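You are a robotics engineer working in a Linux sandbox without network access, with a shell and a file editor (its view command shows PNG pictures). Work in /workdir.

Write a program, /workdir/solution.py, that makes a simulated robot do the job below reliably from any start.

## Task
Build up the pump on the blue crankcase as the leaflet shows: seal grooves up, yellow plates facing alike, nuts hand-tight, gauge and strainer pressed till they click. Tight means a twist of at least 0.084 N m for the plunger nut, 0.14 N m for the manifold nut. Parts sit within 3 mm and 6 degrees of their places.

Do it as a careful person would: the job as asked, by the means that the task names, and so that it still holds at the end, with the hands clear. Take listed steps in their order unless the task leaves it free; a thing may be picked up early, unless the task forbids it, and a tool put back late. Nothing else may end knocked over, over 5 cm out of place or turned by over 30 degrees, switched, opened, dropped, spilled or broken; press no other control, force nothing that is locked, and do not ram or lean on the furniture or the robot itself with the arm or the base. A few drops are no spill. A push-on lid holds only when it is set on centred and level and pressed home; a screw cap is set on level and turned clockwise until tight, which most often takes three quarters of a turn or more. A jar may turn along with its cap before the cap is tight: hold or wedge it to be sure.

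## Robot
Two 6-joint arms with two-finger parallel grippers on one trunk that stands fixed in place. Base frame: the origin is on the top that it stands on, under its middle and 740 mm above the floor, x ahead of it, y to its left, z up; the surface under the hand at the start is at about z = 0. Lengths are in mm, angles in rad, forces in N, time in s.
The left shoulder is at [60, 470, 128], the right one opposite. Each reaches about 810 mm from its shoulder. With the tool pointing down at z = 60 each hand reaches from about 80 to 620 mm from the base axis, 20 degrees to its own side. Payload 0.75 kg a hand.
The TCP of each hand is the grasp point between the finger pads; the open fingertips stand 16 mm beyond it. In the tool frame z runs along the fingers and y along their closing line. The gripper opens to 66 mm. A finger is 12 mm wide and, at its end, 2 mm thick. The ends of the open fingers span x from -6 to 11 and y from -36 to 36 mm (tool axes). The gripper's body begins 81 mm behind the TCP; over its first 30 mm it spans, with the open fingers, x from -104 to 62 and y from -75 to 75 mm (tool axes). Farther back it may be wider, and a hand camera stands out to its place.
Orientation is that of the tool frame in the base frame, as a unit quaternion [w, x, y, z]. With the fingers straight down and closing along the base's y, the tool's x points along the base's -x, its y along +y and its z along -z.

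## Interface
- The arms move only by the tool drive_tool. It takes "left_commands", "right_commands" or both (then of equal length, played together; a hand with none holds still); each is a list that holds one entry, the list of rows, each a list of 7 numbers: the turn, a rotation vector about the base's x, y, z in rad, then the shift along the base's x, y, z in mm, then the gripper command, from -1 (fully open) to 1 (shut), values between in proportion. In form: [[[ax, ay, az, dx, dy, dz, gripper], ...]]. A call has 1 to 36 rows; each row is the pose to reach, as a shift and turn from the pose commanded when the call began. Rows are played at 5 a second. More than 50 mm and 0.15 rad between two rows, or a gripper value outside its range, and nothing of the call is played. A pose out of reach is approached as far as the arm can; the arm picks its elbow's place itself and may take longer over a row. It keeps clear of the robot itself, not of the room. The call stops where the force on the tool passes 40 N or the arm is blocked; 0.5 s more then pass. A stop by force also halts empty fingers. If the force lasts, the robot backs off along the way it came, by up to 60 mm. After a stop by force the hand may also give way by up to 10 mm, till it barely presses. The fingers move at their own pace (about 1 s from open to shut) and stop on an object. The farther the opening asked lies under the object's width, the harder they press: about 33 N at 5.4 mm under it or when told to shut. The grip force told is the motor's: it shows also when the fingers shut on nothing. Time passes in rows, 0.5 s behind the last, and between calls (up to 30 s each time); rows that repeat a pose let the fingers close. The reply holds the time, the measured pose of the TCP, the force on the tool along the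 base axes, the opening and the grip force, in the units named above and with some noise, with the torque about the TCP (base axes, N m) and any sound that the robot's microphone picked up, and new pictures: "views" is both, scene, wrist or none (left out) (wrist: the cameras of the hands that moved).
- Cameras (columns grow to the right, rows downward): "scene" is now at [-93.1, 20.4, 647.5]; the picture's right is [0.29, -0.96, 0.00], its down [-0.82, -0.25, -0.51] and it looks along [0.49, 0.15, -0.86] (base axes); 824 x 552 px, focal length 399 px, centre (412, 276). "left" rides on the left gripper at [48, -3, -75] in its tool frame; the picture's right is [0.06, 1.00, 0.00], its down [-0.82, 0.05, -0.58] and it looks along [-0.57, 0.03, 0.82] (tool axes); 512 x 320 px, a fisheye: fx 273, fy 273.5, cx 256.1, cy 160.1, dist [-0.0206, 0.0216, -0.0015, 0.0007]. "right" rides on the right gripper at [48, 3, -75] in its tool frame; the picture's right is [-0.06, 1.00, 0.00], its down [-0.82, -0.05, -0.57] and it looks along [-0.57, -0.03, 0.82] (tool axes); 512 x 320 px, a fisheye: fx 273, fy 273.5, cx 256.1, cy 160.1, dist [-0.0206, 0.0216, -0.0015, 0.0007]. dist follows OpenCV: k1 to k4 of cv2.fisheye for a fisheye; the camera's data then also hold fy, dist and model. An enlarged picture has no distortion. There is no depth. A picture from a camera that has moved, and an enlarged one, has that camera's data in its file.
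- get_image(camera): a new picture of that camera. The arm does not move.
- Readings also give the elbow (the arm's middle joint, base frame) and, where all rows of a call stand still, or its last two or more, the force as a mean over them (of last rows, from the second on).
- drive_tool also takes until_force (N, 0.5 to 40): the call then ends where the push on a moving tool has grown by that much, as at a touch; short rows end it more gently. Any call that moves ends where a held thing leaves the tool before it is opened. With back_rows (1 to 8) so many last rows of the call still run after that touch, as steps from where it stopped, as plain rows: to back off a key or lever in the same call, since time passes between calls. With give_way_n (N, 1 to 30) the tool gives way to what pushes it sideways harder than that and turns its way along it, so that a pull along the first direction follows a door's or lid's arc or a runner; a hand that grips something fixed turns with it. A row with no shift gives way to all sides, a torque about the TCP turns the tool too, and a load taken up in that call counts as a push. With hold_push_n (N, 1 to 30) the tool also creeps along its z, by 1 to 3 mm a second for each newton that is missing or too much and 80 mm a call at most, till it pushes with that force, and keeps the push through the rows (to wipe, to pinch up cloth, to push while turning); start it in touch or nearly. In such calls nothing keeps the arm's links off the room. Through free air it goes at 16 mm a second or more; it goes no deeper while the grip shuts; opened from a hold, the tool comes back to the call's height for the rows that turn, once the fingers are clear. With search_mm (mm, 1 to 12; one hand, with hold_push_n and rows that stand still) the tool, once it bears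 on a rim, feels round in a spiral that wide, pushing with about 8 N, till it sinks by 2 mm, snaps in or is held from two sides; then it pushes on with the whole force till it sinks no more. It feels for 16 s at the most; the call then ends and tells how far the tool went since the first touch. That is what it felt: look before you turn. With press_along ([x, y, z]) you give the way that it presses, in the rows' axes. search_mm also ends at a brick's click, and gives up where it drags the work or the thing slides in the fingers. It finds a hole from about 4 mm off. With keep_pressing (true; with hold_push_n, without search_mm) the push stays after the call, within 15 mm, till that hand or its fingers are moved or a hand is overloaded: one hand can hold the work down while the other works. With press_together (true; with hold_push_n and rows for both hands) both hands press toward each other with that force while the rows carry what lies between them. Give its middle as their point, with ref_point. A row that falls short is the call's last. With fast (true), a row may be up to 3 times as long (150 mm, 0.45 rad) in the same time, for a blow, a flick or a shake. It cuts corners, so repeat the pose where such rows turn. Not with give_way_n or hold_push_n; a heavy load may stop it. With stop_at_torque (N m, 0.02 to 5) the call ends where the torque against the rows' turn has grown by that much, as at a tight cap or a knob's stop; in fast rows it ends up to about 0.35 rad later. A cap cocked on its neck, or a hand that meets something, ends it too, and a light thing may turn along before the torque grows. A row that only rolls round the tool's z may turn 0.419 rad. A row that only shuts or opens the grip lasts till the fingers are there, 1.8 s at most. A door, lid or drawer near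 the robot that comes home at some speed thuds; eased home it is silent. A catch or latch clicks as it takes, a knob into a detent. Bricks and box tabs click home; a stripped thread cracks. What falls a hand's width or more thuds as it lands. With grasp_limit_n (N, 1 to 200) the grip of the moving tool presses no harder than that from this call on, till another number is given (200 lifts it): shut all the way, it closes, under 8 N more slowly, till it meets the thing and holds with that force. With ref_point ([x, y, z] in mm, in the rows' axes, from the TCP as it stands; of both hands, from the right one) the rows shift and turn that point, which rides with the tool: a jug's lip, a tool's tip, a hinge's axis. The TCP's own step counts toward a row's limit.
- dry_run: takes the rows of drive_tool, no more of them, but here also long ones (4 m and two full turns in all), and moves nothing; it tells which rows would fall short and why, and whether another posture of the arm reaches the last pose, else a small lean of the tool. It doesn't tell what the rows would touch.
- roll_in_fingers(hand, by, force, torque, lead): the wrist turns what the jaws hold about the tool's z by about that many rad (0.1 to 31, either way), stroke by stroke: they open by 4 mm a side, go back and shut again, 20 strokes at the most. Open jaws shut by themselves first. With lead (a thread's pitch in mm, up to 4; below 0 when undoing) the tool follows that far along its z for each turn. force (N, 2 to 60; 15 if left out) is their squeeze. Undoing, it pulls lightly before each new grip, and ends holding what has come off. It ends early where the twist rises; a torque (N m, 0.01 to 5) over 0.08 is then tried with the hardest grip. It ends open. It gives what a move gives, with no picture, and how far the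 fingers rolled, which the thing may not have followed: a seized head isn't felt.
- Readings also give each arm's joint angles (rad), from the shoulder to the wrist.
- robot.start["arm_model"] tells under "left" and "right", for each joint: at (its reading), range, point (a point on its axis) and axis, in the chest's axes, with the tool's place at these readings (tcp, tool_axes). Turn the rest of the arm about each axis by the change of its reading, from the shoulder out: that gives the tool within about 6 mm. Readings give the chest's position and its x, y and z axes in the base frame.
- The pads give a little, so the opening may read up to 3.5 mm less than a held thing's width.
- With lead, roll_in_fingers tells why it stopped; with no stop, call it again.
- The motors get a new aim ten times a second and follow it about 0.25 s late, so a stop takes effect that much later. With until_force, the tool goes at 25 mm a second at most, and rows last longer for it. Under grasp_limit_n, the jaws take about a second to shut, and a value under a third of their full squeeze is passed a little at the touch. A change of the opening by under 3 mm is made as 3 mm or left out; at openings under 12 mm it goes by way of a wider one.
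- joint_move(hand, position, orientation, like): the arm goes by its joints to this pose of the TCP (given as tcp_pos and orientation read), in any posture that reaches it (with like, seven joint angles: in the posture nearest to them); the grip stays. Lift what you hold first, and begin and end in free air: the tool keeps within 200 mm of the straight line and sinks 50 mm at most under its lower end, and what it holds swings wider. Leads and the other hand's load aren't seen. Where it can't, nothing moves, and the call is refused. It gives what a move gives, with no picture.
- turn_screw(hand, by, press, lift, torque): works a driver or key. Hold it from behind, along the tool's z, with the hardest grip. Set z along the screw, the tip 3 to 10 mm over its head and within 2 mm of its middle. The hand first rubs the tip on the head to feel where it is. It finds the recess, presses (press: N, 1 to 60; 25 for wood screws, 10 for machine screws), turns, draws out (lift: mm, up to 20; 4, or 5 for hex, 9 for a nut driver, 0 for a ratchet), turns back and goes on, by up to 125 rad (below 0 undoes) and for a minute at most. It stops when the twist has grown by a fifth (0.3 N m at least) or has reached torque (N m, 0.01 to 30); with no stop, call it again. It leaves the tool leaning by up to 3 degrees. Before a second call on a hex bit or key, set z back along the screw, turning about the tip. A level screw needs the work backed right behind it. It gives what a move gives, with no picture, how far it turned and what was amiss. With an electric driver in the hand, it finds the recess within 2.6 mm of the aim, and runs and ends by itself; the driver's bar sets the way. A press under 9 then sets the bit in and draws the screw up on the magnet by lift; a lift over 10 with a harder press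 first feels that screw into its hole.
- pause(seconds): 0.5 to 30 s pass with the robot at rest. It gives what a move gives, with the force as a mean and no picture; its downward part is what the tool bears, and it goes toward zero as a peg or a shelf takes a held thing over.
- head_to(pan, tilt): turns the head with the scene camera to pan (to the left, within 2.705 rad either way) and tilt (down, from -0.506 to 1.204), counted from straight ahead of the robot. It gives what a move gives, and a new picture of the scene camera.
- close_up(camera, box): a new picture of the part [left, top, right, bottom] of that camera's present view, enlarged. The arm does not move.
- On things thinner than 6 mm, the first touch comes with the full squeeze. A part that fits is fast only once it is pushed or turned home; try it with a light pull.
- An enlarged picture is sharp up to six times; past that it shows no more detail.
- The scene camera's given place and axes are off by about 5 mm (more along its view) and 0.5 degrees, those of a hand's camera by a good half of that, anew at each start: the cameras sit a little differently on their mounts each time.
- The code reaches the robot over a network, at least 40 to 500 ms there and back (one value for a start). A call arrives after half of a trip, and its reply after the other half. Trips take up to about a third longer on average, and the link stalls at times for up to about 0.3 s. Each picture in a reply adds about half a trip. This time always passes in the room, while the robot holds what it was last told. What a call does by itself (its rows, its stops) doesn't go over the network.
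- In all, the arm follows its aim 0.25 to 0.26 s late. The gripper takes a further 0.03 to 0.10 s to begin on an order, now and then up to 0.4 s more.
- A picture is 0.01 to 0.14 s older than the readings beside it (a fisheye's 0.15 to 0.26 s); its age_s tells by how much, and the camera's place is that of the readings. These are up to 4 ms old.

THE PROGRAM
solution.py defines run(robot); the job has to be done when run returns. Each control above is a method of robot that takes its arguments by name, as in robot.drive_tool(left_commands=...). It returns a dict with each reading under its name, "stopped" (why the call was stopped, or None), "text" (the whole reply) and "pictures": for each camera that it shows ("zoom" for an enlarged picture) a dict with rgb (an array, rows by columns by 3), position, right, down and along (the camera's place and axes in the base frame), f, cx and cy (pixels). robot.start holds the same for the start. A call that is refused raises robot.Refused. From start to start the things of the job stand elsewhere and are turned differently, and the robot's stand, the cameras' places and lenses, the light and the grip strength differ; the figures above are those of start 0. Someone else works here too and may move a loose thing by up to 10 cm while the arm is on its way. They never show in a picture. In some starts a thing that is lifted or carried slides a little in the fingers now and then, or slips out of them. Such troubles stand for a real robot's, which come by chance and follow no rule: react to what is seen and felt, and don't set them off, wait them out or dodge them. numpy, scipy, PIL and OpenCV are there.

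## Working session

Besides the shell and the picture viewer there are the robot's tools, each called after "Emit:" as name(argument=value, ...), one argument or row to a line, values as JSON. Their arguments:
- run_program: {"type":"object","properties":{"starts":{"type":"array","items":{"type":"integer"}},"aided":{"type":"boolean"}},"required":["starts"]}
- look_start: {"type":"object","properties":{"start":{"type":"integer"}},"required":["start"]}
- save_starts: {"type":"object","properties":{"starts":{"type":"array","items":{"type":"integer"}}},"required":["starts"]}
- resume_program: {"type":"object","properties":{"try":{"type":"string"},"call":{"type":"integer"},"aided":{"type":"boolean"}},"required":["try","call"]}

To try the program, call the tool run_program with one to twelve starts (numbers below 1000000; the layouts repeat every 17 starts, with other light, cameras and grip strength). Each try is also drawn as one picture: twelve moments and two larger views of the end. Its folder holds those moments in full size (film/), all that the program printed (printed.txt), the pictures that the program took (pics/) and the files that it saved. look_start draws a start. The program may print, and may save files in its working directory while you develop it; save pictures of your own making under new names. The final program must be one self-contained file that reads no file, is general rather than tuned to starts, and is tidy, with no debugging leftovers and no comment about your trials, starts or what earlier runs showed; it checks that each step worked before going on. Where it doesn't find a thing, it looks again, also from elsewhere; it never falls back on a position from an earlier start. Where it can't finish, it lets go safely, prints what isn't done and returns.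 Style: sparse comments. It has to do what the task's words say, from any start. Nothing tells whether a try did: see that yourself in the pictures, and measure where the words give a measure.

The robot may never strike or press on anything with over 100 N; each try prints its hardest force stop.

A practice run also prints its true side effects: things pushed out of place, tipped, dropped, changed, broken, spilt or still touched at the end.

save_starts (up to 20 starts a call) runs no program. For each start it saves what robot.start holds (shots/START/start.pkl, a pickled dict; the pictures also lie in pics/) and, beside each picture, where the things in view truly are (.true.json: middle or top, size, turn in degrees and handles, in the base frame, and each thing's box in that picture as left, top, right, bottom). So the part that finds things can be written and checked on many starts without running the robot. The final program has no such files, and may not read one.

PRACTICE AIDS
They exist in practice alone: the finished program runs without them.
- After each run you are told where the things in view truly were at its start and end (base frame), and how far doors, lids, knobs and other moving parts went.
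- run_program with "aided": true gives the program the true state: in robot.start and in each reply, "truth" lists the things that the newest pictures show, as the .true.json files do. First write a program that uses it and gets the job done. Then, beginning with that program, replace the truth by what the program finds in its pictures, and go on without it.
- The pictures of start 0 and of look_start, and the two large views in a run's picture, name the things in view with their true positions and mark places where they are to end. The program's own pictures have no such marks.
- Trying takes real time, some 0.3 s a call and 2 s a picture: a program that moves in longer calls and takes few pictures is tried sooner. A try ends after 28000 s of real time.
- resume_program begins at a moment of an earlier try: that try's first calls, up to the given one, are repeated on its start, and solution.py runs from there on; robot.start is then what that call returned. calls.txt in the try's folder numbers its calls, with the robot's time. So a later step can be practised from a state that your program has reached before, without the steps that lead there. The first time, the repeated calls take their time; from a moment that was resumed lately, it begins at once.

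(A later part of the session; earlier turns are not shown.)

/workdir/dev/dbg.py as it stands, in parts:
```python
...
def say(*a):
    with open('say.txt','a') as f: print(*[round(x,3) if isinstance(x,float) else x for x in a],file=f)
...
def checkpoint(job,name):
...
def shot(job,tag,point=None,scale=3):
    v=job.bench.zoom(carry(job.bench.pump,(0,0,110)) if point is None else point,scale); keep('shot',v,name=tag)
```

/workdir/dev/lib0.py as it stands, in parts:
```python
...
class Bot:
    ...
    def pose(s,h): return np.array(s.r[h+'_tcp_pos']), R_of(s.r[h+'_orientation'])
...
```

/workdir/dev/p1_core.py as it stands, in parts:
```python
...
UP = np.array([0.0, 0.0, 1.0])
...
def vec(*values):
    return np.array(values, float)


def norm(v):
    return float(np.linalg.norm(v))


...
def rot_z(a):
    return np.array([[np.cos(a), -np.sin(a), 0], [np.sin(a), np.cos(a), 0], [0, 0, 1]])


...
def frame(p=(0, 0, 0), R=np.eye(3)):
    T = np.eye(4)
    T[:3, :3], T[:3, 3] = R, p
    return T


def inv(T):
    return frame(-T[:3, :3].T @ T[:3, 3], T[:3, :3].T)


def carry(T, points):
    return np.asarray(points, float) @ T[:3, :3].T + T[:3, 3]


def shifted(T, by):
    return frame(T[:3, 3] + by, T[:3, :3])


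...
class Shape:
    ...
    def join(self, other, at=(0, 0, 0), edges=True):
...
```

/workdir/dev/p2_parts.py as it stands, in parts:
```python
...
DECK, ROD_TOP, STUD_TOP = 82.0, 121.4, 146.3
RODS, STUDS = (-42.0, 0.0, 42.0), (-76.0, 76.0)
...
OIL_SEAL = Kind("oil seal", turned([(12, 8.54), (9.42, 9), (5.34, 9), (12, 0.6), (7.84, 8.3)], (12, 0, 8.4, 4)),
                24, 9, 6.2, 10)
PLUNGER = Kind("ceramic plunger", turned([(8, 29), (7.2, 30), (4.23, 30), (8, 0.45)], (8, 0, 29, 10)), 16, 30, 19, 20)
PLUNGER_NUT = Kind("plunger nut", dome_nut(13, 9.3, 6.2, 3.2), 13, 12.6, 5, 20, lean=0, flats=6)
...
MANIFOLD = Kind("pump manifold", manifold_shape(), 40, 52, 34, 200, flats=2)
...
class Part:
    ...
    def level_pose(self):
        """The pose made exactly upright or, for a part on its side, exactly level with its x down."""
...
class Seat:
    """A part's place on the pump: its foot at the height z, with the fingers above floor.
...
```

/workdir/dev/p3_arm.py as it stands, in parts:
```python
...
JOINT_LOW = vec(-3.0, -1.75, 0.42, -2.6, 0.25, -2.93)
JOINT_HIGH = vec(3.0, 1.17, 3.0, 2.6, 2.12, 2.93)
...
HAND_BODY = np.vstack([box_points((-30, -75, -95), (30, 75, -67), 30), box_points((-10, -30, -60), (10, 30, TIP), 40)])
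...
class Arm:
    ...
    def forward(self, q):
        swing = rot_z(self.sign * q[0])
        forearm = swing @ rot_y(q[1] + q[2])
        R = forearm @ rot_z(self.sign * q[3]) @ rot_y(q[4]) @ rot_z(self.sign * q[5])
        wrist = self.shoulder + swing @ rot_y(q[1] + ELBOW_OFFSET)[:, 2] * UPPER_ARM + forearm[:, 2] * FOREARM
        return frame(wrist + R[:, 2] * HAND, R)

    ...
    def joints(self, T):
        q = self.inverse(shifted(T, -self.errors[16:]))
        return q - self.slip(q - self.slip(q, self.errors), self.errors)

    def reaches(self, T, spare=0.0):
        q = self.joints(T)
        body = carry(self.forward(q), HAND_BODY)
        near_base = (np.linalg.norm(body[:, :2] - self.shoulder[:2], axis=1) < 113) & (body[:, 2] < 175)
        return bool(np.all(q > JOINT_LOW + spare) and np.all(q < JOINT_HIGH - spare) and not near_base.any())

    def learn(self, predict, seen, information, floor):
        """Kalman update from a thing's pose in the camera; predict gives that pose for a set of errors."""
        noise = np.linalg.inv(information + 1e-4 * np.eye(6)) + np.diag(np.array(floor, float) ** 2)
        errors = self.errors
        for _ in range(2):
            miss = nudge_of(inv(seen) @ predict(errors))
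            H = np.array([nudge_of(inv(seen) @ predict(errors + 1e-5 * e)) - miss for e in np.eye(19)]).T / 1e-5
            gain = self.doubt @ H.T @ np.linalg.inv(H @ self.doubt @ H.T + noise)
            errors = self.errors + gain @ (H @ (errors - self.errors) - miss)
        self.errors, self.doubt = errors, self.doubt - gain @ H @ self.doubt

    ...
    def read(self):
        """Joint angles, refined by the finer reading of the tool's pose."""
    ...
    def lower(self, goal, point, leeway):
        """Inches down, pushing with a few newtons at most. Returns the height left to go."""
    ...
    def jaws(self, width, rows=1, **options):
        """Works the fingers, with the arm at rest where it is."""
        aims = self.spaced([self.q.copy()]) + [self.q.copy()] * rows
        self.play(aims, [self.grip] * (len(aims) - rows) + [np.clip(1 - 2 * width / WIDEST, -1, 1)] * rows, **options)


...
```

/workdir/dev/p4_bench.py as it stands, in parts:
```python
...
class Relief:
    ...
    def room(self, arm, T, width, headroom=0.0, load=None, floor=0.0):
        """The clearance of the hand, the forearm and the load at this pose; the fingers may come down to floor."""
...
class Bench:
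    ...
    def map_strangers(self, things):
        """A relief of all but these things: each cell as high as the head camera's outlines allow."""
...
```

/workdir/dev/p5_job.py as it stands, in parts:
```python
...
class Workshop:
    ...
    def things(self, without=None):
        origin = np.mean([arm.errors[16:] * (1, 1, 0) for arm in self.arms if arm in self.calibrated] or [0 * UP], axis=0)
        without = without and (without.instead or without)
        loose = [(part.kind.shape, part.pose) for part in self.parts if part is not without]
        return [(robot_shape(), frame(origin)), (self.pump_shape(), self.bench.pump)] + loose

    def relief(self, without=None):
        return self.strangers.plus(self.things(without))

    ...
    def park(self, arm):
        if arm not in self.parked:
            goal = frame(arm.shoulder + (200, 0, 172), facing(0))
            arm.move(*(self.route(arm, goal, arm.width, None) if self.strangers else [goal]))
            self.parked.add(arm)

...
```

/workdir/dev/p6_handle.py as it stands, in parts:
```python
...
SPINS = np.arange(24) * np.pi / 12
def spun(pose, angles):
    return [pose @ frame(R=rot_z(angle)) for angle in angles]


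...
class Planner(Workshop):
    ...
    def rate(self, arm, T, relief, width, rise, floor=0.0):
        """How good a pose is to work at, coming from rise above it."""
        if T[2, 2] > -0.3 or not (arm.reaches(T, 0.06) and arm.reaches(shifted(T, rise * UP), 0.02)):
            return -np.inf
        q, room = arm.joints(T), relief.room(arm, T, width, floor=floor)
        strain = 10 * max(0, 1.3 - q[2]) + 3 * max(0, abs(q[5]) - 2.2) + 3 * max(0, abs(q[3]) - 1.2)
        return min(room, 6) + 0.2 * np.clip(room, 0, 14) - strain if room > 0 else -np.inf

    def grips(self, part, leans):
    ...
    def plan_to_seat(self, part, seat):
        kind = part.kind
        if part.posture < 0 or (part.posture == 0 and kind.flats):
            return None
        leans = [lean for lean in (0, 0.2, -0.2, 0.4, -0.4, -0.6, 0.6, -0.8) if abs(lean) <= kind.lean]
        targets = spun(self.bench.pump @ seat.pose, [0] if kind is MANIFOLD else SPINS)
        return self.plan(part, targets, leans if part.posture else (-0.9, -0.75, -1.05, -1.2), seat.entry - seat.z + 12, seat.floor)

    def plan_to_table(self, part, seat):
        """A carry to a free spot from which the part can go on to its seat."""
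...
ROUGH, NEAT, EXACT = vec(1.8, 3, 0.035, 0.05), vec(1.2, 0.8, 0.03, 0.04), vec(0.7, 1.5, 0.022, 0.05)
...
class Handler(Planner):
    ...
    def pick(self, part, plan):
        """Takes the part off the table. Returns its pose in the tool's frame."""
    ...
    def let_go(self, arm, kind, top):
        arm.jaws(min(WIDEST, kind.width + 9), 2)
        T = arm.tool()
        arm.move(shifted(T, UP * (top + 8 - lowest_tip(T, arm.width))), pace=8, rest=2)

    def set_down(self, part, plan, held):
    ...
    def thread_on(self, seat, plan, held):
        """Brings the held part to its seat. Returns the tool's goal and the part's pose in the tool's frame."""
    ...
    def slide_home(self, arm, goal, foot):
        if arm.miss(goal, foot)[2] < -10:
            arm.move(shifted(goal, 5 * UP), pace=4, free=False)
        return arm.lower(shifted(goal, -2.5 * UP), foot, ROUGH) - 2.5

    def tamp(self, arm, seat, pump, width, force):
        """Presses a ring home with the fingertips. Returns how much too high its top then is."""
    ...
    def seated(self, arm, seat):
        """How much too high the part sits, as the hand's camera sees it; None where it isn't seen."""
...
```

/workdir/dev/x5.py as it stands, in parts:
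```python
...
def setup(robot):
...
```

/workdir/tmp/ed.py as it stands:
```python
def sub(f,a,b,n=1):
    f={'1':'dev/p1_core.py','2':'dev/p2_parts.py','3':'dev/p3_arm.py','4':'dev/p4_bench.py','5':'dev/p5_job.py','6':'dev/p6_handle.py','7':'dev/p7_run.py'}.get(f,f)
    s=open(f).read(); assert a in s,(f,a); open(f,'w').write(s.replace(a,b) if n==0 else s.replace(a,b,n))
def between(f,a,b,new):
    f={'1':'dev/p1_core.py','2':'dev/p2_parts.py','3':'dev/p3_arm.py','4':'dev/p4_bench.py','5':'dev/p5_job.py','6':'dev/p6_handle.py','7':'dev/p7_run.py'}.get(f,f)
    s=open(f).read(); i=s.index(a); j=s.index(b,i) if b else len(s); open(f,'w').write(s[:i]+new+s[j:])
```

```bash
cd /workdir; cat dev/dbg.py dev/x5.py dev/off.py dev/build.py tmp/ed.py tmp/mk.py
```

```text
import pickle
np.set_printoptions(precision=2, suppress=True, linewidth=200)
LOG=[]
def say(*a):
    with open('say.txt','a') as f: print(*[round(x,3) if isinstance(x,float) else x for x in a],file=f)
def keep(tag,view,**kw):
    LOG.append(dict(tag=tag,jpg=cv2.imencode('.png',view.rgb)[1],f=view.f,centre=view.centre,pose=view.pose,q=getattr(view,'q',None),tool=getattr(view,'tool',None),**kw))
def dump(): pickle.dump(LOG,open('log.pkl','wb'))
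class Counting:
    def __init__(s,robot): s._r=robot; s.start=robot.start; s.n=0
    def __getattr__(s,k):
        if k.startswith('__'): raise AttributeError(k)
        f=getattr(s._r,k)
        if k=='Refused': return f
        def g(**kw):
            s.n+=1; r=f(**kw)
            if r.get('stopped'): say('  STOPPED',s.n,k,r['stopped'])
            odd=[l for l in r.get('text','').split('\n') if l.strip() and not l.startswith(('time','left_','right_','chest','head','left joints','right joints','stopped'))]
            if odd and k not in('close_up','get_image','head_to'): say('  TEXT',s.n,k,odd)
            return r
        return g
def checkpoint(job,name):
    r=job.link.robot; job.link.robot=None
    import sys,types
    class P(pickle.Pickler):
        def persistent_id(s,o):
            if isinstance(o,Kind): return 'K'+o.name
            if isinstance(o,type) and globals().get(o.__name__) is o: return 'C'+o.__name__
        def reducer_override(s,o):
            if not isinstance(o,(type,Kind)) and globals().get(type(o).__name__) is type(o): return (object.__new__,(type(o),),o.__dict__)
            return NotImplemented
    cal,par=job.calibrated,job.parked
    with open(f'ck_{name}.pkl','wb') as f: P(f).dump((r.n,job))
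    job.link.robot=r; say('CHECKPOINT',name,'call',r.n,'t',job.link.reply['time'])
def restore(robot,path):
    class U(pickle.Unpickler):
        def persistent_load(s,i): return globals()[i[1:]] if i[0]=='C' else [k for k in globals().values() if isinstance(k,Kind) and k.name==i[1:]][0]
    n,job=U(open(path,'rb')).load(); robot.n=n; job.link.robot=robot
    return job
def shot(job,tag,point=None,scale=3):
    v=job.bench.zoom(carry(job.bench.pump,(0,0,110)) if point is None else point,scale); keep('shot',v,name=tag)

def run(robot):
    try: go(Counting(robot))
    finally: dump()
def setup(robot):
    w=Handler(robot); w.survey()
    K={k.name:k for k in (OIL_SEAL,PLUNGER,PLUNGER_NUT,HOUSING,WATER_SEAL,MANIFOLD)}
    for t in robot.start['truth']:
        x,y,_=t['centre']; p=vec(x+10-.012*y,y+6+.012*x,0); k=K[t['name']]
        w.parts.append(Part(k,frame(p,rot_z(np.radians(t['yaw']-(90 if k is MANIFOLD else 0))))))
    w.parts+=[Part(GAUGE,frame((200,196,0))),Part(CAP_NUT,frame((264,-119,0))),Part(STRAINER,frame((136,157,11),rot_x(np.pi/2)))]
    w.strangers=w.bench.map_strangers(w.things())
    for a in w.arms: w.calibrate(a)
    return w
def fetch(w,seat):
    while True:
        t=time.time()
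        c=[(w.plan_to_seat(p,seat),p) for p in w.parts if p.kind is seat.kind]; d=[x for x in c if x[0]]
        if d:
            plan,part=max(d,key=lambda x:x[0].merit); say(seat.kind.name,seat.y,plan.arm.name,plan.merit,'lean',np.arccos(-plan.grip[2,2]),'t',w.link.reply['time'],'cpu',time.time()-t)
            return plan,w.pick(part,plan)
        part=c[0][1]; plan=w.plan_to_table(part,seat); say('RELAY',seat.kind.name,plan.arm.name,plan.merit,plan.target[:3,3],'lean',np.arccos(-plan.grip[2,2]),'cpu',time.time()-t)
        w.set_down(part,plan,w.pick(part,plan))
def put(w,seat,tamp=None):
    plan,held=fetch(w,seat); arm=plan.arm
    goal,held=w.thread_on(seat,plan,held); left=w.slide_home(arm,goal,held[:3,3]); say('  home',left,arm.width)
    if tamp:
        arm.jaws(seat.kind.width+9,2); w.tamp(arm,seat,goal@held@inv(plan.target)@w.bench.pump,*tamp)
    w.let_go(arm,seat.kind,max(seat.entry,seat.z+seat.kind.height)); w.seated(arm,seat); w.filled.append(seat)
import time
def go(robot):
    w=setup(robot); checkpoint(w,'cal')
    for y in RODS: put(w,Seat(OIL_SEAL,y,DECK-9,DECK,ROD_TOP,6),(19,12))
    for y in RODS: put(w,Seat(PLUNGER,y,DECK,DECK,ROD_TOP,6))
    checkpoint(w,'plungers')
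# offline helpers: exec this to get the solution's namespace
import os,pickle,json,glob,sys,time
for _f in ('p1_core','p2_parts','p3_arm','p4_bench','p5_job','p6_handle'):
    if os.path.exists(f'/workdir/dev/{_f}.py'): exec(compile(open(f'/workdir/dev/{_f}.py').read(),_f,'exec'))
def say(*a): pass
def keep(*a,**k): pass
np.set_printoptions(precision=2,suppress=True,linewidth=200)
def draw(view,items,k=1,text=None):
    im=cv2.resize(view.rgb[:,:,::-1],None,fx=k,fy=k,interpolation=cv2.INTER_CUBIC)
    for shape,pose,col in items:
        _,uv,_=view.trace(shape,pose)
        if not len(uv): continue
        for p,s in zip(uv,view.shows(uv)):
            if np.abs(p).max()<5000: cv2.circle(im,(int((p[0]+.5)*k*16-8),int((p[1]+.5)*k*16-8)),12,col if s else (128,128,128),-1,cv2.LINE_AA,4)
    if text: cv2.putText(im,text,(3,14),0,.5,(0,255,255),1)
    return im
def sheet(ims,cols,H=None,out='/workdir/tmp/o.png'):
    H=H or ims[0].shape[0]
    ims=[cv2.resize(i,(int(i.shape[1]*H/i.shape[0]),H),interpolation=cv2.INTER_AREA) for i in ims]
    rows=[np.hstack(ims[k:k+cols]) for k in range(0,len(ims),cols)]; W=max(r.shape[1] for r in rows)
    cv2.imwrite(out,np.vstack([np.pad(r,((0,0),(0,W-r.shape[1]),(0,0))) for r in rows]))
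def loadpic(f):
    p=json.load(open(f+'.json')); p['rgb']=cv2.imread(f+'.png')[:,:,::-1].copy(); return p
def loadlog(run):
    L=pickle.load(open(f'/workdir/runs/{run}/log.pkl','rb'))
    return L
def view_of(l):
    v=View(dict(rgb=cv2.imdecode(l['jpg'],1),f=l['f'],cx=l['centre'][0]+.5,cy=l['centre'][1]+.5),l['pose']); v.q,v.tool=l['q'],l['tool']; return v
class FakeRobot:
    def __init__(s,start=0): s.start=pickle.load(open(f'/workdir/shots/{start}/start.pkl','rb'))
def truth(s): return json.load(open(f'/workdir/shots/{s%17}/pics/000_scene.true.json'))['things']
def all_edges(shape,eye):
    h=shape.hides; shape.hides=lambda p,e,slack=.25: np.zeros(len(p),bool)
    P,T=shape.edges(eye); del shape.hides
    return P,T,~shape.hides(P,eye)
def bundle(make,G,items,free,rounds=(8,5,3,2,2),spread=(10,10,10,.1,.1,.1),quiet=False):
    """items: list of [view,pose,(prior)]; refines the named entries of G"""
    G=dict(G); S=np.diag(1/np.array(spread,float)**2)
    for reach in rounds:
        base=make(G); vs=[make({**G,k:G[k]+1e-4}) for k in free]; A=np.eye(len(free))*.3; b=np.zeros(len(free)); shares=[]
        for it in items:
            view=it[0]; prior=it[2] if len(it)>2 else None
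            f=view.fit(base,it[1],spread,prior=prior,reaches=(reach,)); it[1]=f.pose; shares.append(f.share)
            tc=inv(view.pose)@f.pose; eye=inv(tc)[:3,3]; P,T,seen=all_edges(base,eye); loc=carry(tc,P); uv=view.pixels(loc)
            al=view.pixels(carry(tc,P+.01*T))-uv; al/=np.linalg.norm(al,axis=1,keepdims=True)+1e-12; n=np.c_[-al[:,1],al[:,0]]
            off,st=view.nearest_edges(uv,n,reach); w=st*seen*view.shows(uv)/(1+(off/max(.6,reach/2.5))**2)
            pull=(np.c_[n,-(n*loc[:,:2]).sum(1)/loc[:,2]]*view.f/loc[:,2:])@tc[:3,:3]; Jp=np.c_[pull,np.cross(P,pull)]
            Jg=np.array([((lambda Q: Q-P if len(Q)==len(P) else 0*P)(all_edges(v,eye)[0])*pull).sum(1)/1e-4 for v in vs]).T
            Hpp=Jp.T@(Jp*w[:,None])+S; Hpg=Jp.T@(Jg*w[:,None]); K=np.linalg.solve(Hpp,Hpg).T
            gp=Jp.T@(w*off)+(S@nudge_of(inv(f.pose)@prior) if prior is not None else 0)
            A+=Jg.T@(Jg*w[:,None])-K@Hpg; b+=Jg.T@(w*off)-K@gp
        d=np.linalg.solve(A,b)
        for k,x in zip(free,d): G[k]+=x
    if not quiet: print('share %.3f'%np.mean(shares),{k:(round(float(G[k]),2),round(float(s),2)) for k,s in zip(free,np.sqrt(np.diag(np.linalg.inv(A))))})
    return G
import sys,re
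# usage: build.py [final] [extra files...]
args=sys.argv[1:]; final='final' in args; extra=[a for a in args if a!='final']
parts=['dev/p1_core.py','dev/p2_parts.py','dev/p3_arm.py']
import os
for f in ('dev/p4_bench.py','dev/p5_job.py','dev/p6_handle.py'):
    if os.path.exists(f): parts.append(f)
src=''.join(open(f).read() for f in parts+extra)
if final: src=''.join(l for l in src.splitlines(True) if not l.rstrip().endswith('#DBG'))
compile(src,'solution.py','exec')
open('solution.py','w').write(src); print(len(src.splitlines()),'lines')
def sub(f,a,b,n=1):
    f={'1':'dev/p1_core.py','2':'dev/p2_parts.py','3':'dev/p3_arm.py','4':'dev/p4_bench.py','5':'dev/p5_job.py','6':'dev/p6_handle.py','7':'dev/p7_run.py'}.get(f,f)
    s=open(f).read(); assert a in s,(f,a); open(f,'w').write(s.replace(a,b) if n==0 else s.replace(a,b,n))
def between(f,a,b,new):
    f={'1':'dev/p1_core.py','2':'dev/p2_parts.py','3':'dev/p3_arm.py','4':'dev/p4_bench.py','5':'dev/p5_job.py','6':'dev/p6_handle.py','7':'dev/p7_run.py'}.get(f,f)
    s=open(f).read(); i=s.index(a); j=s.index(b,i) if b else len(s); open(f,'w').write(s[:i]+new+s[j:])
import sys, cv2, numpy as np
# usage: mk.py out cols height files...
out=sys.argv[1]; cols=int(sys.argv[2]); H=int(sys.argv[3]); fs=sys.argv[4:]
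ims=[]
for f in fs:
    im=cv2.imread(f); s=H/im.shape[0]
    im=cv2.resize(im,None,fx=s,fy=s,interpolation=cv2.INTER_AREA if s<1 else cv2.INTER_CUBIC)
    cv2.putText(im,f.split('/')[-1][:-4],(3,12),0,0.45,(0,255,255),1)
    ims.append(im)
rows=[np.hstack([i[:H] for i in ims[k:k+cols]]) for k in range(0,len(ims),cols)]
W=max(r.shape[1] for r in rows)
cv2.imwrite(out,np.vstack([np.pad(r,((0,0),(0,W-r.shape[1]),(0,0))) for r in rows]))
```

View /workdir/start0/pics/000_scene.png

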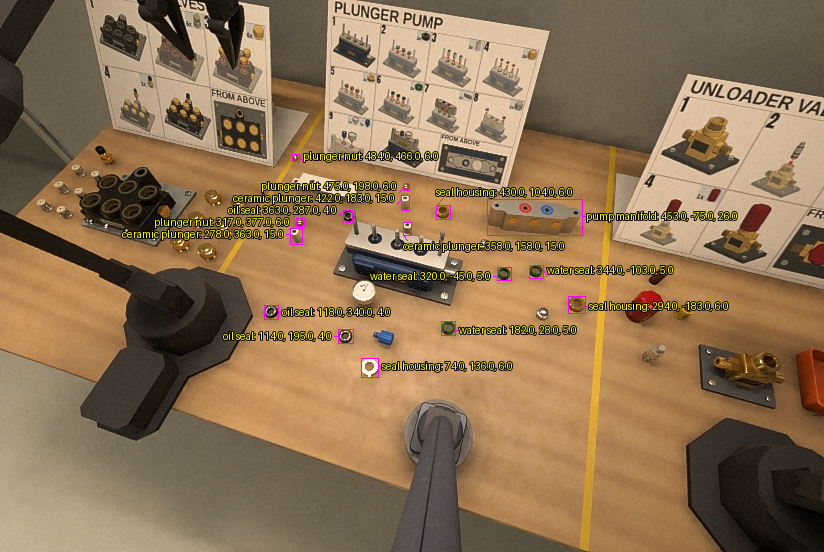

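```bash
cd /workdir; cat runs/023_start0/say.txt | tail -40; python -c "
import json
for t in json.load(open('shots/0/pics/000_scene.true.json'))['things']: print(t)
" | cut -c1-220; ls runs | tail -20
```

```text
CHECKPOINT cal call 41 t 102.7
oil seal -42.0 left 17.0 lean 0.0 t 102.7 cpu 2.395
  see oil seal [122.33 205.39  -0.51] moved [ 0.67  3.02 -0.51] 0.888
  see oil seal [122.17 205.69  -0.46] moved [-0.16  0.3   0.05] 0.82
    settled 0 [-1.71  0.16 -1.14 -4.61 -1.85 -0.56]
    settled 1 [ 0.69 -0.28 -0.34 -4.87 -9.44  9.13]
  shut 21.8 7.9 [ 0.37  0.09 -0.45] 134.5
  held [ 3.75  0.21 20.44] change [ 0.57  0.2  -0.9   0.1   0.12  0.05] 0.693 21.8
  held [ 3.67  0.23 20.75] change [ 0.09  0.02 -0.31 -0.05  0.06  0.01] 0.592 21.8
  pump [-0.29  0.02 -0.17  0.01  0.12  0.06] 0.977
    settled 3 [ -0.45   0.2   -0.16 -10.94  12.03  -1.81]
    lower [-0.02  0.09 -5.12] [-4.0, 5.4, -1.0]
    lower [ 0.04  0.13 -3.44] [2.1, -4.6, 2.3]
    lower [-0.37  0.59 -2.25] [2.3, -4.0, 2.5]
    lower [-0.25  0.42 -1.82] [-0.4, -1.0, 2.1]
    lower [-0.59  0.52  0.87] [1.7, -4.7, 3.1]
  peck (0, 0) -0.875 153.5
    lower [ -0.79   0.23 -10.09] [-0.3, -2.1, 3.3]
    lower [-0.46  0.33 -9.54] [-4.0, 3.4, 4.3]
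    lower [-0.26  0.57 -8.41] [-2.1, 0.8, 2.7]
    lower [-0.17  0.66 -7.62] [-2.3, 0.7, 5.7]
    lower [-0.17  0.66 -7.62] [-2.5, 0.8, 6.8]
    lower [-0.26  0.59 -7.59] [-3.6, 2.8, 8.4]
    lower [-0.33  0.56 -7.55] [-0.3, -1.9, 15.3]
  home 5.051 23.2
    settled 1 [-0.7  -0.26  1.21  5.82 -3.01  2.73]
    lower [ -1.27  -1.71 -11.17] [-3.2, 8.2, -0.4]
    lower [-1.92 -0.47 -9.78] [4.3, -5.7, 1.8]
    lower [-1.6  -1.02 -6.75] [5.7, -7.3, 0.6]
    lower [-1.71  0.07 -5.87] [-0.2, 2.9, 2.4]
    lower [-0.98 -0.66 -3.73] [-2.2, 3.0, 2.6]
    lower [-1.08 -0.66 -3.73] [2.4, -4.7, 5.0]
    lower [-1.05 -0.57 -3.66] [3.0, -4.9, 7.1]
    lower [-1.2  -0.61 -3.83] [-8.1, 12.1, 8.6]
  before tamp 0.834 17.9
    press 12 [-2.6, 2.4, 18.9] [284.05 113.5   98.71] False
  after tamp 0.644
  seated [ 0.09 -0.13  1.05] 0.415
oil seal 0.0 left 17.0 lean 0.0 t 183.7 cpu 1.391
  see oil seal [396.56 288.19   0.78] moved [27.   -9.17  0.78] 0.048
{'name': 'oil seal', 'centre': [114.0, 195.0, 4.0], 'size': [24.0, 24.0, 9.0], 'yaw': 106.0, 'tilt': 0, 'foot_top_z': [0.0, 9.0], 'box': [338, 329, 353, 343]}
{'name': 'ceramic plunger', 'centre': [358.0, 158.0, 15.0], 'size': [16.0, 16.0, 30.0], 'yaw': -38.0, 'tilt': 0, 'foot_top_z': [0.0, 30.0], 'box': [403, 222, 411, 235]}
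{'name': 'seal housing', 'centre': [74.0, 136.0, 6.0], 'size': [28.0, 28.0, 12.0], 'yaw': 48.0, 'tilt': 0, 'foot_top_z': [0.0, 12.0], 'box': [361, 358, 378, 377]}
{'name': 'water seal', 'centre': [320.0, -45.0, 5.0], 'size': [24.0, 24.0, 9.0], 'yaw': -178.0, 'tilt': 0, 'foot_top_z': [0.0, 9.0], 'box': [497, 267, 511, 280]}
{'name': 'oil seal', 'centre': [118.0, 340.0, 4.0], 'size': [24.0, 24.0, 9.0], 'yaw': 164.0, 'tilt': 0, 'foot_top_z': [0.0, 9.0], 'box': [264, 305, 278, 319]}
{'name': 'ceramic plunger', 'centre': [278.0, 363.0, 15.0], 'size': [16.0, 16.0, 30.0], 'yaw': -100.0, 'tilt': 0, 'foot_top_z': [0.0, 30.0], 'box': [290, 228, 302, 244]}
{'name': 'seal housing', 'centre': [430.0, 104.0, 6.0], 'size': [28.0, 28.0, 12.0], 'yaw': -146.0, 'tilt': 0, 'foot_top_z': [0.0, 12.0], 'box': [436, 205, 450, 219]}
{'name': 'water seal', 'centre': [182.0, 28.0, 5.0], 'size': [24.0, 24.0, 9.0], 'yaw': -80.0, 'tilt': 0, 'foot_top_z': [0.0, 9.0], 'box': [441, 321, 455, 335]}
{'name': 'oil seal', 'centre': [363.0, 287.0, 4.0], 'size': [24.0, 24.0, 9.0], 'yaw': -81.0, 'tilt': 0, 'foot_top_z': [0.0, 9.0], 'box': [343, 210, 352, 222]}
{'name': 'ceramic plunger', 'centre': [422.0, 183.0, 15.0], 'size': [16.0, 16.0, 30.0], 'yaw': 82.0, 'tilt': 0, 'foot_top_z': [0.0, 30.0], 'box': [401, 195, 409, 210]}
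{'name': 'seal housing', 'centre': [294.0, -183.0, 6.0], 'size': [28.0, 28.0, 12.0], 'yaw': 66.0, 'tilt': 0, 'foot_top_z': [0.0, 12.0], 'box': [568, 296, 585, 313]}
{'name': 'water seal', 'centre': [344.0, -103.0, 5.0], 'size': [24.0, 24.0, 9.0], 'yaw': -30.0, 'tilt': 0, 'foot_top_z': [0.0, 9.0], 'box': [529, 265, 543, 278]}
{'name': 'pump manifold', 'centre': [453.0, -75.0, 26.0], 'size': [175.0, 38.0, 52.0], 'yaw': 100.0, 'tilt': 0, 'foot_top_z': [0.0, 52.0], 'box': [487, 199, 582, 235]}
{'name': 'plunger nut', 'centre': [475.0, 198.0, 6.0], 'size': [13.0, 15.0, 12.0], 'yaw': 56.0, 'tilt': 0, 'foot_top_z': [0.0, 13.0], 'box': [403, 183, 409, 190]}
{'name': 'plunger nut', 'centre': [484.0, 466.0, 6.0], 'size': [13.0, 15.0, 12.0], 'yaw': 72.0, 'tilt': 0, 'foot_top_z': [0.0, 13.0], 'box': [292, 154, 299, 161]}
{'name': 'plunger nut', 'centre': [317.0, 377.0, 6.0], 'size': [13.0, 15.0, 12.0], 'yaw': -56.0, 'tilt': 0, 'foot_top_z': [0.0, 13.0], 'box': [296, 218, 304, 226]}
012_start3
012_start4
012_start5
012_start6
012_start7
012_start8
013_start0
014_start0
015_start0
015_start1
016_start0
017_start0
018_start0
018_start1
019_start0
020_start0
021_start0
022_start0
022_start2
023_start0
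```

```bash
cd /workdir; python - <<'E'
import re
s=open('dev/x5.py').read()
s=s[:s.index('def fetch')]
s+='''def refind(w,part):
    for a in w.arms: w.park(a)
    r=w.link.robot.get_image(camera='scene')
    for t in r['truth']:
        if t['name']==part.kind.name and t['foot_top_z'][0]<5:
            x,y,_=t['centre']; p=vec(x+10-.012*y,y+6+.012*x,0)
            if all(norm(p-o.pose[:3,3])>15 for o in w.parts if o is not part):
                part.pose=frame(p,rot_z(np.radians(t['yaw']-(90 if part.kind is MANIFOLD else 0)))); say('REFOUND',p)
    w.strangers=w.bench.map_strangers(w.things())
def fetch(w,seat):
    while True:
        t=time.time()
        c=[(w.plan_to_seat(p,seat),p) for p in w.parts if p.kind is seat.kind]; d=[x for x in c if x[0]]
        try:
            if d:
                plan,part=max(d,key=lambda x:x[0].merit); say(seat.kind.name,seat.y,plan.arm.name,plan.merit,'lean',np.arccos(-plan.grip[2,2]),'t',w.link.reply['time'],'cpu',time.time()-t)
                return plan,w.pick(part,plan)
            part=c[0][1]; plan=w.plan_to_table(part,seat); say('RELAY',seat.kind.name,plan.arm.name,plan.merit,plan.target[:3,3],'lean',np.arccos(-plan.grip[2,2]),'cpu',time.time()-t)
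            w.set_down(part,plan,w.pick(part,plan))
        except Lost as e:
            say('LOST',e); refind(w,part)
def put(w,seat,tamp=None):
    plan,held=fetch(w,seat); arm=plan.arm
    goal,held=w.thread_on(seat,plan,held); left=w.slide_home(arm,goal,held[:3,3]); say('  home',left,arm.width)
    if tamp:
        arm.jaws(seat.kind.width+9,2); w.tamp(arm,seat,goal@held@inv(plan.target)@w.bench.pump,*tamp)
    w.let_go(arm,seat.kind,max(seat.entry,seat.z+seat.kind.height)); w.seated(arm,seat); w.filled.append(seat)
import time
'''
open('dev/xb.py','w').write(s)
open('dev/x5.py','w').write('''
def go(robot):
    w=setup(robot); checkpoint(w,'cal')
    for y in RODS: put(w,Seat(OIL_SEAL,y,DECK-9,DECK,ROD_TOP,6),(19,12))
    for y in RODS: put(w,Seat(PLUNGER,y,DECK+1,DECK,ROD_TOP,6))
    checkpoint(w,'plungers')
    seat=Seat(PLUNGER_NUT,0,113,113,ROD_TOP,0.5)
    plan,held=fetch(w,seat); arm=plan.arm
    goal,held=w.thread_on(seat,plan,held)
    w.ctx=(arm,goal,held,seat)
    checkpoint(w,'nut')
    say('left',arm.lower(goal,held[:3,3],EXACT),arm.q)
    shot(w,'nut',scale=6)
''')
E
python dev/build.py dev/dbg.py dev/xb.py dev/x5.py
```

```text
1440 lines
```

Emit:
run_program(
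  starts=[0],
  aided=true,
)

```text
start 0: the program crashed; ended at 251 s after 136 calls; force stops 0; side effects: none; picture: runs/024_start0/film.png
truly, at the start (base frame, mm): oil seal middle [114.0, 195.0, 4.0], turned 106.0 degrees; ceramic plunger middle [358.0, 158.0, 15.0], turned -38.0 degrees; seal housing middle [74.0, 136.0, 6.0], turned 48.0 degrees; water seal middle [320.0, -45.0, 5.0], turned -178.0 degrees; oil seal middle [118.0, 340.0, 4.0], turned 164.0 degrees; ceramic plunger middle [278.0, 363.0, 15.0], turned -100.0 degrees; seal housing middle [430.0, 104.0, 6.0], turned -146.0 degrees; water seal middle [182.0, 28.0, 5.0], turned -80.0 degrees; oil seal middle [363.0, 287.0, 4.0], turned -81.0 degrees; ceramic plunger middle [422.0, 183.0, 15.0], turned 82.0 degrees; seal housing middle [294.0, -183.0, 6.0], turned 66.0 degrees; water seal middle [344.0, -103.0, 5.0], turned -30.0 degrees; pump manifold middle [453.0, -75.0, 26.0], turned 100.0 degrees; plunger nut middle [475.0, 198.0, 6.0], turned 56.0 degrees; plunger nut middle [484.0, 466.0, 6.0], turned 72.0 degrees; plunger nut middle [317.0, 377.0, 6.0], turned -56.0 degrees
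truly, at the end (base frame, mm): oil seal middle [275.0, 108.0, 77.0], turned -151.0 degrees; ceramic plunger middle [358.0, 158.0, 15.0], turned -38.0 degrees; seal housing middle [74.0, 136.0, 6.0], turned 48.0 degrees; water seal middle [320.0, -45.0, 5.0], turned -178.0 degrees; oil seal middle [118.0, 340.0, 4.0], turned 164.0 degrees; ceramic plunger middle [278.0, 363.0, 15.0], turned -100.0 degrees; seal housing middle [430.0, 104.0, 6.0], turned -146.0 degrees; water seal middle [182.0, 28.0, 5.0], turned -80.0 degrees; oil seal middle [275.0, 150.0, 77.0], turned -149.0 degrees; ceramic plunger middle [422.0, 183.0, 15.0], turned 82.0 degrees; seal housing middle [294.0, -183.0, 6.0], turned 66.0 degrees; water seal middle [344.0, -103.0, 5.0], turned -30.0 degrees; pump manifold middle [453.0, -75.0, 26.0], turned 100.0 degrees; plunger nut middle [475.0, 198.0, 6.0], turned 56.0 degrees; plunger nut middle [484.0, 466.0, 6.0], turned 72.0 degrees; plunger nut middle [317.0, 377.0, 6.0], turned -56.0 degrees
Traceback (most recent call last):
  File "solution.py", line 1388, in run
    try: go(Counting(robot))
         ~~^^^^^^^^^^^^^^^^^
  File "solution.py", line 1431, in go
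    for y in RODS: put(w,Seat(OIL_SEAL,y,DECK-9,DECK,ROD_TOP,6),(19,12))
                   ~~~^^^^^^^^^^^^^^^^^^^^^^^^^^^^^^^^^^^^^^^^^^^^^^^^^^
  File "solution.py", line 1422, in put
    plan,held=fetch(w,seat); arm=plan.arm
              ~~~~~^^^^^^^^
  File "solution.py", line 1416, in fetch
    return plan,w.pick(part,plan)
                ~~~~~~^^^^^^^^^^^
  File "solution.py", line 1250, in pick
    raise Trouble(f"no room to grip the {kind.name}")
<run_path>.Trouble: no room to grip the oil seal
```

```bash
cd /workdir; grep -v "^    lower" runs/024_start0/say.txt | tail -32
```

```text
  shut 21.8 8.8 [-0.7   0.66  0.47] 134.7
  held [ 2.17  0.13 19.63] change [ 0.37  0.13 -0.82  0.22  0.28  0.03] 0.664 21.8
  held [ 2.17  0.15 19.77] change [ 0.    0.03 -0.14  0.18  0.1   0.05] 0.638 21.8
  pump [-0.28  0.15  0.1   0.1   0.15  0.06] 0.977
    settled 2 [  0.1   -0.6    0.36 -14.21   6.82  -1.05]
  peck (0, 0) -1.586 150.9
  home 5.637 23.2
    settled 1 [ 0.79  0.71 -1.12  4.25  2.4   3.43]
  before tamp -0.017 18.2
    press 12 [2.5, -5.2, 18.8] [282.44 112.68  98.12] False
  after tamp 0.018
  seated [-0.07 -0.54  0.95] 0.475
oil seal 0.0 left 17.0 lean 0.0 t 185.7 cpu 1.575
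  see oil seal [370.99 295.17  -0.14] moved [ 1.44 -2.18 -0.14] 0.869
  see oil seal [371.12 295.43   0.08] moved [0.13 0.25 0.21] 0.689
    settled 0 [ 1.74 -0.02 -0.76 -3.98  6.28 -3.43]
    settled 1 [-0.12 -0.08 -0.16 -1.33  0.25 -4.9 ]
  shut 22.1 7.7 [-1.28  0.09 -0.22] 202.2
  held [ 4.27  0.13 20.22] change [-0.69  0.13 -0.86  0.09  0.41  0.01] 0.654 22.1
  held [ 4.31  0.1  20.18] change [-0.05 -0.02  0.04  0.12  0.31 -0.  ] 0.598 22.1
  pump [-0.07  0.22  0.19  0.12  0.21  0.04] 0.987
    settled 2 [  0.31   0.59   0.76   6.7  -16.55  -2.93]
  peck (0, 0) -3.337 214.4
  home 5.238 23.2
    settled 1 [-0.13 -0.94  0.4   0.03 -2.59  0.44]
  before tamp 0.196 17.9
    press 12 [-0.1, -0.6, 16.4] [283.66 154.24  98.43] False
  after tamp 0.083
  seated [ 0.59 -0.03 -0.35] 0.5
oil seal 42.0 left 15.8 lean 0.0 t 240.8 cpu 0.653
  see oil seal [127.39 349.78   0.83] moved [3.47 2.36 0.83] 0.914
  see oil seal [127.02 349.57   0.82] moved [-0.37 -0.2  -0.01] 0.877
```

```bash
cd /workdir; cat >> dev/off.py <<'E'
def load_ck(path):
    G=globals()
    class U(pickle.Unpickler):
        def persistent_load(s,i): return G[i[1:]] if i[0]=='C' else [k for k in G.values() if isinstance(k,Kind) and k.name==i[1:]][0]
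    return U(open('/workdir/runs/'+path,'rb')).load()[1]
E
cat > tmp/a.py <<'E'
exec(open('/workdir/dev/off.py').read())
w=load_ck('024_start0/ck_cal.pkl')
p=w.parts[4]; print(p.pose[:3,3]); arm=w.arms[0]; print(arm.errors[16:])
for pos in (p.pose[:3,3].copy(),(127.39,349.78,.83),(127.02,349.57,.82)):
    p.pose=frame(pos); rel=w.relief(p)
    for grip,lean in w.grips(p,(0,.2,-.2)):
        out=[]
        for pose in spun(p.level_pose(),SPINS):
            T=pose@grip
            out.append('%d%d:%d'%(arm.reaches(T,.06),arm.reaches(shifted(T,45*UP),.02),rel.room(arm,T,35)))
        print(lean,' '.join(out))
E
python tmp/a.py
```

```text
[123.92 347.42   0.  ]
[ 1.8  11.67  0.86]
0 00:-5 00:-8 00:-9 00:-7 00:-2 00:-14 00:-34 00:-39 00:-39 00:-36 00:-13 00:1 00:-6 00:-8 00:-8 00:-5 00:1 00:5 00:11 00:7 11:8 00:10 00:6 00:1
0.2 00:-14 00:-8 00:-6 00:1 00:3 00:-6 00:-20 00:-19 00:-18 01:-19 00:-8 00:4 00:1 00:-6 00:-9 00:-14 00:-12 00:-9 00:-9 00:-13 00:-14 00:-8 00:-9 00:-11
-0.2 00:1 00:-5 00:-9 00:-15 00:-14 00:-14 00:-44 00:-66 00:-65 00:-45 00:-16 00:-13 00:-15 00:-8 00:-5 00:1 00:5 00:9 11:15 11:22 11:22 11:16 00:10 00:5
0 00:-5 00:-10 00:-9 00:-8 00:1 00:-10 00:-33 00:-42 00:-40 00:-39 00:-17 00:3 00:-6 00:-10 00:-8 00:-8 00:1 00:7 00:10 00:7 11:7 00:9 00:7 00:3
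0.2 00:-16 00:-10 00:-8 00:1 00:1 00:-6 00:-19 00:-20 00:-19 00:-22 00:-11 00:3 00:1 00:-6 00:-9 00:-15 00:-14 00:-9 00:-10 00:-14 00:-13 00:-10 00:-10 00:-11
-0.2 00:3 00:-5 00:-9 00:-15 00:-16 00:-14 00:-41 00:-67 00:-65 00:-49 00:-18 00:-11 00:-16 00:-10 00:-8 00:1 00:3 00:8 11:13 11:20 11:22 11:16 00:10 00:4
0 00:-5 00:-10 00:-8 00:-8 00:1 00:-10 00:-33 00:-40 00:-41 00:-39 00:-16 00:3 00:-6 00:-9 00:-8 00:-6 00:1 00:7 00:10 00:7 11:7 00:9 00:7 00:3
0.2 00:-16 00:-10 00:-8 00:1 00:1 00:-6 00:-19 00:-20 00:-19 00:-20 00:-11 00:3 00:1 00:-6 00:-9 00:-15 00:-14 00:-9 00:-10 00:-14 00:-13 00:-10 00:-10 00:-11
-0.2 00:3 00:-5 00:-9 00:-16 00:-16 00:-15 00:-41 00:-67 00:-65 00:-49 00:-18 00:-11 00:-16 00:-10 00:-8 00:1 00:3 00:8 11:13 11:20 11:22 11:16 00:10 00:4
```

```bash
cd /workdir; python - <<'E'
exec(open('tmp/ed.py').read())
between('3','    def reaches(self','    def learn(self','''    def margin(self, T):
        """How far the pose is from the arm's limits, in rad; 100 mm from its own foot count as one."""
        q = self.joints(T)
        body = carry(self.forward(q), HAND_BODY)
        from_foot = np.maximum(np.linalg.norm(body[:, :2] - self.shoulder[:2], axis=1) - 108, body[:, 2] - 170)
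        return min((q - JOINT_LOW).min(), (JOINT_HIGH - q).min(), from_foot.min() / 100)

    def reaches(self, T, spare=0.0):
        return self.margin(T) > spare

''')
between('6','        if T[2, 2] > -0.3 or not','        return min(room, 6)','''        margin = min(arm.margin(T), arm.margin(shifted(T, rise * UP)) + 0.03) if T[2, 2] < -0.3 else 0
        if margin < 0.05:
            return -np.inf
        q, room = arm.joints(T), relief.room(arm, T, width, floor=floor)
        strain = 10 * max(0, 1.3 - q[2]) + 3 * max(0, abs(q[5]) - 2.2) + 3 * max(0, abs(q[3]) - 1.2) + 40 * max(0, 0.14 - margin)
''')
sub('dev/xb.py','''        except Lost as e:
            say('LOST',e); refind(w,part)''','''        except Lost as e:
            say('LOST',e); refind(w,part)
        except Trouble as e:
            say('TROUBLE',e); w.n=getattr(w,'n',0)+1
            if w.n>4: raise''')
E
python dev/build.py dev/dbg.py dev/xb.py dev/x5.py
```

```text
1448 lines
```

Emit:
run_program(
  starts=[0],
  aided=true,
)

```text
start 0: the program ran to its end; ended at 493 s after 306 calls; force stops 0; side effects: tp nut2 is still touched; picture: runs/025_start0/film.png
truly, at the start (base frame, mm): oil seal middle [114.0, 195.0, 4.0], turned 106.0 degrees; ceramic plunger middle [358.0, 158.0, 15.0], turned -38.0 degrees; seal housing middle [74.0, 136.0, 6.0], turned 48.0 degrees; water seal middle [320.0, -45.0, 5.0], turned -178.0 degrees; oil seal middle [118.0, 340.0, 4.0], turned 164.0 degrees; ceramic plunger middle [278.0, 363.0, 15.0], turned -100.0 degrees; seal housing middle [430.0, 104.0, 6.0], turned -146.0 degrees; water seal middle [182.0, 28.0, 5.0], turned -80.0 degrees; oil seal middle [363.0, 287.0, 4.0], turned -81.0 degrees; ceramic plunger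 middle [422.0, 183.0, 15.0], turned 82.0 degrees; seal housing middle [294.0, -183.0, 6.0], turned 66.0 degrees; water seal middle [344.0, -103.0, 5.0], turned -30.0 degrees; pump manifold middle [453.0, -75.0, 26.0], turned 100.0 degrees; plunger nut middle [475.0, 198.0, 6.0], turned 56.0 degrees; plunger nut middle [484.0, 466.0, 6.0], turned 72.0 degrees; plunger nut middle [317.0, 377.0, 6.0], turned -56.0 degrees
truly, at the end (base frame, mm): oil seal middle [275.0, 108.0, 77.0], turned -150.0 degrees; ceramic plunger middle [275.0, 108.0, 98.0], turned 22.0 degrees; seal housing middle [74.0, 136.0, 6.0], turned 48.0 degrees; water seal middle [320.0, -45.0, 5.0], turned -178.0 degrees; oil seal middle [275.0, 192.0, 77.0], turned 132.0 degrees; ceramic plunger middle [275.0, 150.0, 98.0], turned 0.0 degrees; seal housing middle [430.0, 104.0, 6.0], turned -146.0 degrees; water seal middle [182.0, 28.0, 5.0], turned -80.0 degrees; oil seal middle [275.0, 150.0, 77.0], turned -151.0 degrees; ceramic plunger middle [275.0, 192.0, 98.0], turned -90.0 degrees; seal housing middle [294.0, -183.0, 6.0], turned 66.0 degrees; water seal middle [344.0, -103.0, 5.0], turned -30.0 degrees; pump manifold middle [453.0, -75.0, 26.0], turned 100.0 degrees; plunger nut middle [475.0, 198.0, 6.0], turned 56.0 degrees; plunger nut middle [484.0, 466.0, 6.0], turned 72.0 degrees; plunger nut middle [275.0, 150.0, 127.0], turned -164.0 degrees
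```

```bash
cd /workdir; grep -v "^    lower" runs/025_start0/say.txt | sed -n '28,200p' | head -70; tail -22 runs/025_start0/say.txt
```

```text
  pump [-0.02  0.1   0.14  0.01  0.17  0.03] 0.982
    settled 1 [ -0.05  -0.3    0.1    0.58 -10.18  -2.34]
  peck (0, 0) 0.468 216.7
  home 6.135 23.5
    settled 1 [ 0.17 -0.77  1.29  4.19 -5.66 -2.03]
  before tamp 0.253 17.9
    press 12 [-3.1, 4.8, 18.3] [284.07 154.8   98.41] False
  after tamp 0.043
  seated [ 0.17 -0.36  1.57] 0.574
oil seal 42.0 left 15.2 lean 0.2 t 242.9 cpu 0.752
  see oil seal [127.18 349.93   0.35] moved [3.26 2.51 0.35] 0.948
  see oil seal [127.18 350.07   0.37] moved [-0.    0.14  0.02] 0.853
    settled 0 [ 0.36 -0.66 -2.17  0.58  3.72 -9.17]
    settled 0 [-0.47 -0.32 -0.23 -2.88  2.46 -2.03]
  shut 21.3 7.7 [-1.03 -0.09 -0.21] 257.9
  held [ 2.63 -0.08 20.19] change [-0.64 -0.08 -0.67  0.1   1.35 -0.05] 0.499 21.3
  held [ 2.74  0.   20.11] change [-0.09  0.08  0.1   0.07  0.23 -0.01] 0.495 21.3
  pump [ 0.11 -0.08  0.04  0.05  0.1   0.05] 0.979
    settled 6 [-0.17 -0.8   0.63  1.13 -5.02 -4.17]
  peck (0, 0) 0.784 273.6
  home 6.207 22.7
    settled 1 [ 0.12 -0.42 -0.05  4.28  2.24 -5.09]
  before tamp 0.283 17.4
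    press 12 [-1.1, -0.5, 21.1] [284.04 196.54  98.46] False
  after tamp 0.266
  seated [-0.08 -0.67 -0.21] 0.439
ceramic plunger -42.0 left 16.2 lean 0.0 t 299.7 cpu 1.808
  see ceramic plunger [365.43 166.48   0.54] moved [-0.68 -1.81  0.54] 0.909
  see ceramic plunger [365.   166.62   0.56] moved [-0.43  0.14  0.02] 0.906
    settled 1 [  1.32  -0.48   1.22 -12.93  -7.02   0.4 ]
    settled 1 [ 0.13 -0.12  0.38  2.61  1.61 -0.54]
  shut 15.1 17.2 [-1.01  0.24  0.59] 317.7
  held [ 3.28  0.12 31.99] change [ 0.1   0.12 -0.37 -0.    0.35 -0.  ] 0.747 15.1
  held [ 3.29  0.09 31.96] change [-0.01 -0.03  0.03 -0.06  0.03  0.  ] 0.82 15.1
  pump [-0.3  -0.17  0.07  0.03 -0.07  0.02] 0.984
    settled 6 [-0.68  0.56 -0.29 -6.39  9.09 -0.24]
  peck (0, 0) -1.582 335.7
  home 0.005 15.1
  seated [-0.12 -0.1   0.2 ] 0.724
ceramic plunger 0.0 left 16.2 lean 0.0 t 350.4 cpu 1.251
  see ceramic plunger [286.27 371.88   0.48] moved [ 2.63 -0.46  0.48] 0.87
  see ceramic plunger [286.   372.05   0.62] moved [-0.27  0.18  0.14] 0.839
    settled 0 [-1.51 -0.32 -2.26 -0.47 -3.78  2.79]
    settled 1 [  0.53  -0.29   0.39  -4.84 -11.03   0.16]
  shut 15.1 19.2 [-0.66 -0.71  0.36] 373.4
  held [ 2.98  0.07 31.99] change [ 0.26  0.07 -0.39 -0.62  0.15  0.  ] 0.721 15.1
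  held [ 2.93  0.03 32.06] change [ 0.05 -0.04 -0.07 -0.11 -0.04 -0.  ] 0.825 15.1
  pump [-0.21 -0.18 -0.01 -0.03  0.09  0.01] 0.98
    settled 3 [-0.15 -0.25 -0.37 -2.97 -3.28 -5.93]
  peck (0, 0) -0.713 392.2
  home -2.365 15.1
  seated [-0.13 -0.54 -0.01] 0.763
ceramic plunger 42.0 left 16.2 lean 0.0 t 402.2 cpu 0.64
  see ceramic plunger [430.17 190.71   0.47] moved [ 0.37 -3.35  0.47] 0.816
  see ceramic plunger [430.18 190.82   0.35] moved [ 0.01  0.11 -0.12] 0.845
    settled 1 [ 0.13  0.41  0.35 -7.58  3.62 -2.46]
    settled 1 [ 0.04 -0.72  0.77 -4.45  7.01  1.21]
  shut 15.1 19.8 [-0.2  -0.59  0.86] 418.6
  held [ 3.75  0.17 31.06] change [ 0.56  0.17  0.16 -0.13 -0.07  0.  ] 0.73 15.1
  held [ 3.71  0.06 31.15] change [ 0.04 -0.11 -0.08 -0.17 -0.    0.  ] 0.855 15.1
  pump [0.14 0.11 0.25 0.06 0.18 0.04] 0.968
    settled 2 [ -0.07   0.63   0.     4.23 -11.37   1.64]
  peck (0, 0) -0.046 438.2
  home -0.605 15.1
  seated [ 0.33 -0.09  1.13] 0.751
CHECKPOINT plungers call 276 t 450.3
plunger nut 0 left 16.0 lean 0.0 t 450.3 cpu 1.214
  see plunger nut [325.42 385.01   0.77] moved [ 2.94 -1.79  0.77] 0.667
  see plunger nut [325.31 385.21   0.43] moved [-0.11  0.2  -0.34] 0.595
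    settled 0 [-0.4  -0.31 -0.57 -9.45 -3.38  1.21]
  see plunger nut [325.42 385.01   0.77] moved [ 2.94 -1.79  0.77] 0.667
  see plunger nut [325.31 385.21   0.43] moved [-0.11  0.2  -0.34] 0.595
    settled 0 [-0.4  -0.31 -0.57 -9.45 -3.38  1.21]
    settled 2 [-0.81  0.4  -0.06 -5.97  5.6  -7.12]
  shut 12.3 18.8 [-0.6   0.89  0.19] 467.0
  held [ 6.42 -2.12 18.43] change [-4.49 -2.15  0.   -0.07  0.11  0.08] 0.084 12.3
  held [ 6.   -2.21 17.55] change [-4.07 -2.24  0.88 -0.05  0.33 -0.17] 0.139 12.3
  pump [-0.11  0.1   0.22  0.13  0.12 -0.02] 0.992
    settled 6 [ -0.84   0.01   0.17   5.19 -10.45  -1.08]
    lower [-0.58 -0.68  0.05] [-2.1, 5.0, 3.6]
  peck (0, 0) -0.046 484.2
CHECKPOINT nut call 296 t 484.2
    lower [-0.59 -0.69 -7.81] [1.9, -0.5, 7.0]
    lower [-0.67 -0.64 -7.59] [2.7, -1.9, 11.4]
    lower [-0.73 -0.82 -3.83] [-3.9, 9.7, 8.7]
    lower [-0.68 -0.76 -3.84] [-5.8, 9.6, 7.2]
    lower [-0.7  -0.77 -3.81] [-6.2, 10.7, 9.3]
    lower [-0.86 -0.77 -2.1 ] [-0.4, 2.2, 14.6]
    lower [-0.8  -0.81 -1.98] [-4.1, 6.6, 3.1]
    lower [-0.79 -0.82 -1.99] [-3.9, 6.5, 8.8]
    lower [-0.88 -0.92  0.79] [-4.4, 8.3, 6.9]
left -0.794 [ 0.96  0.14  1.72  0.    1.31 -1.38]
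```

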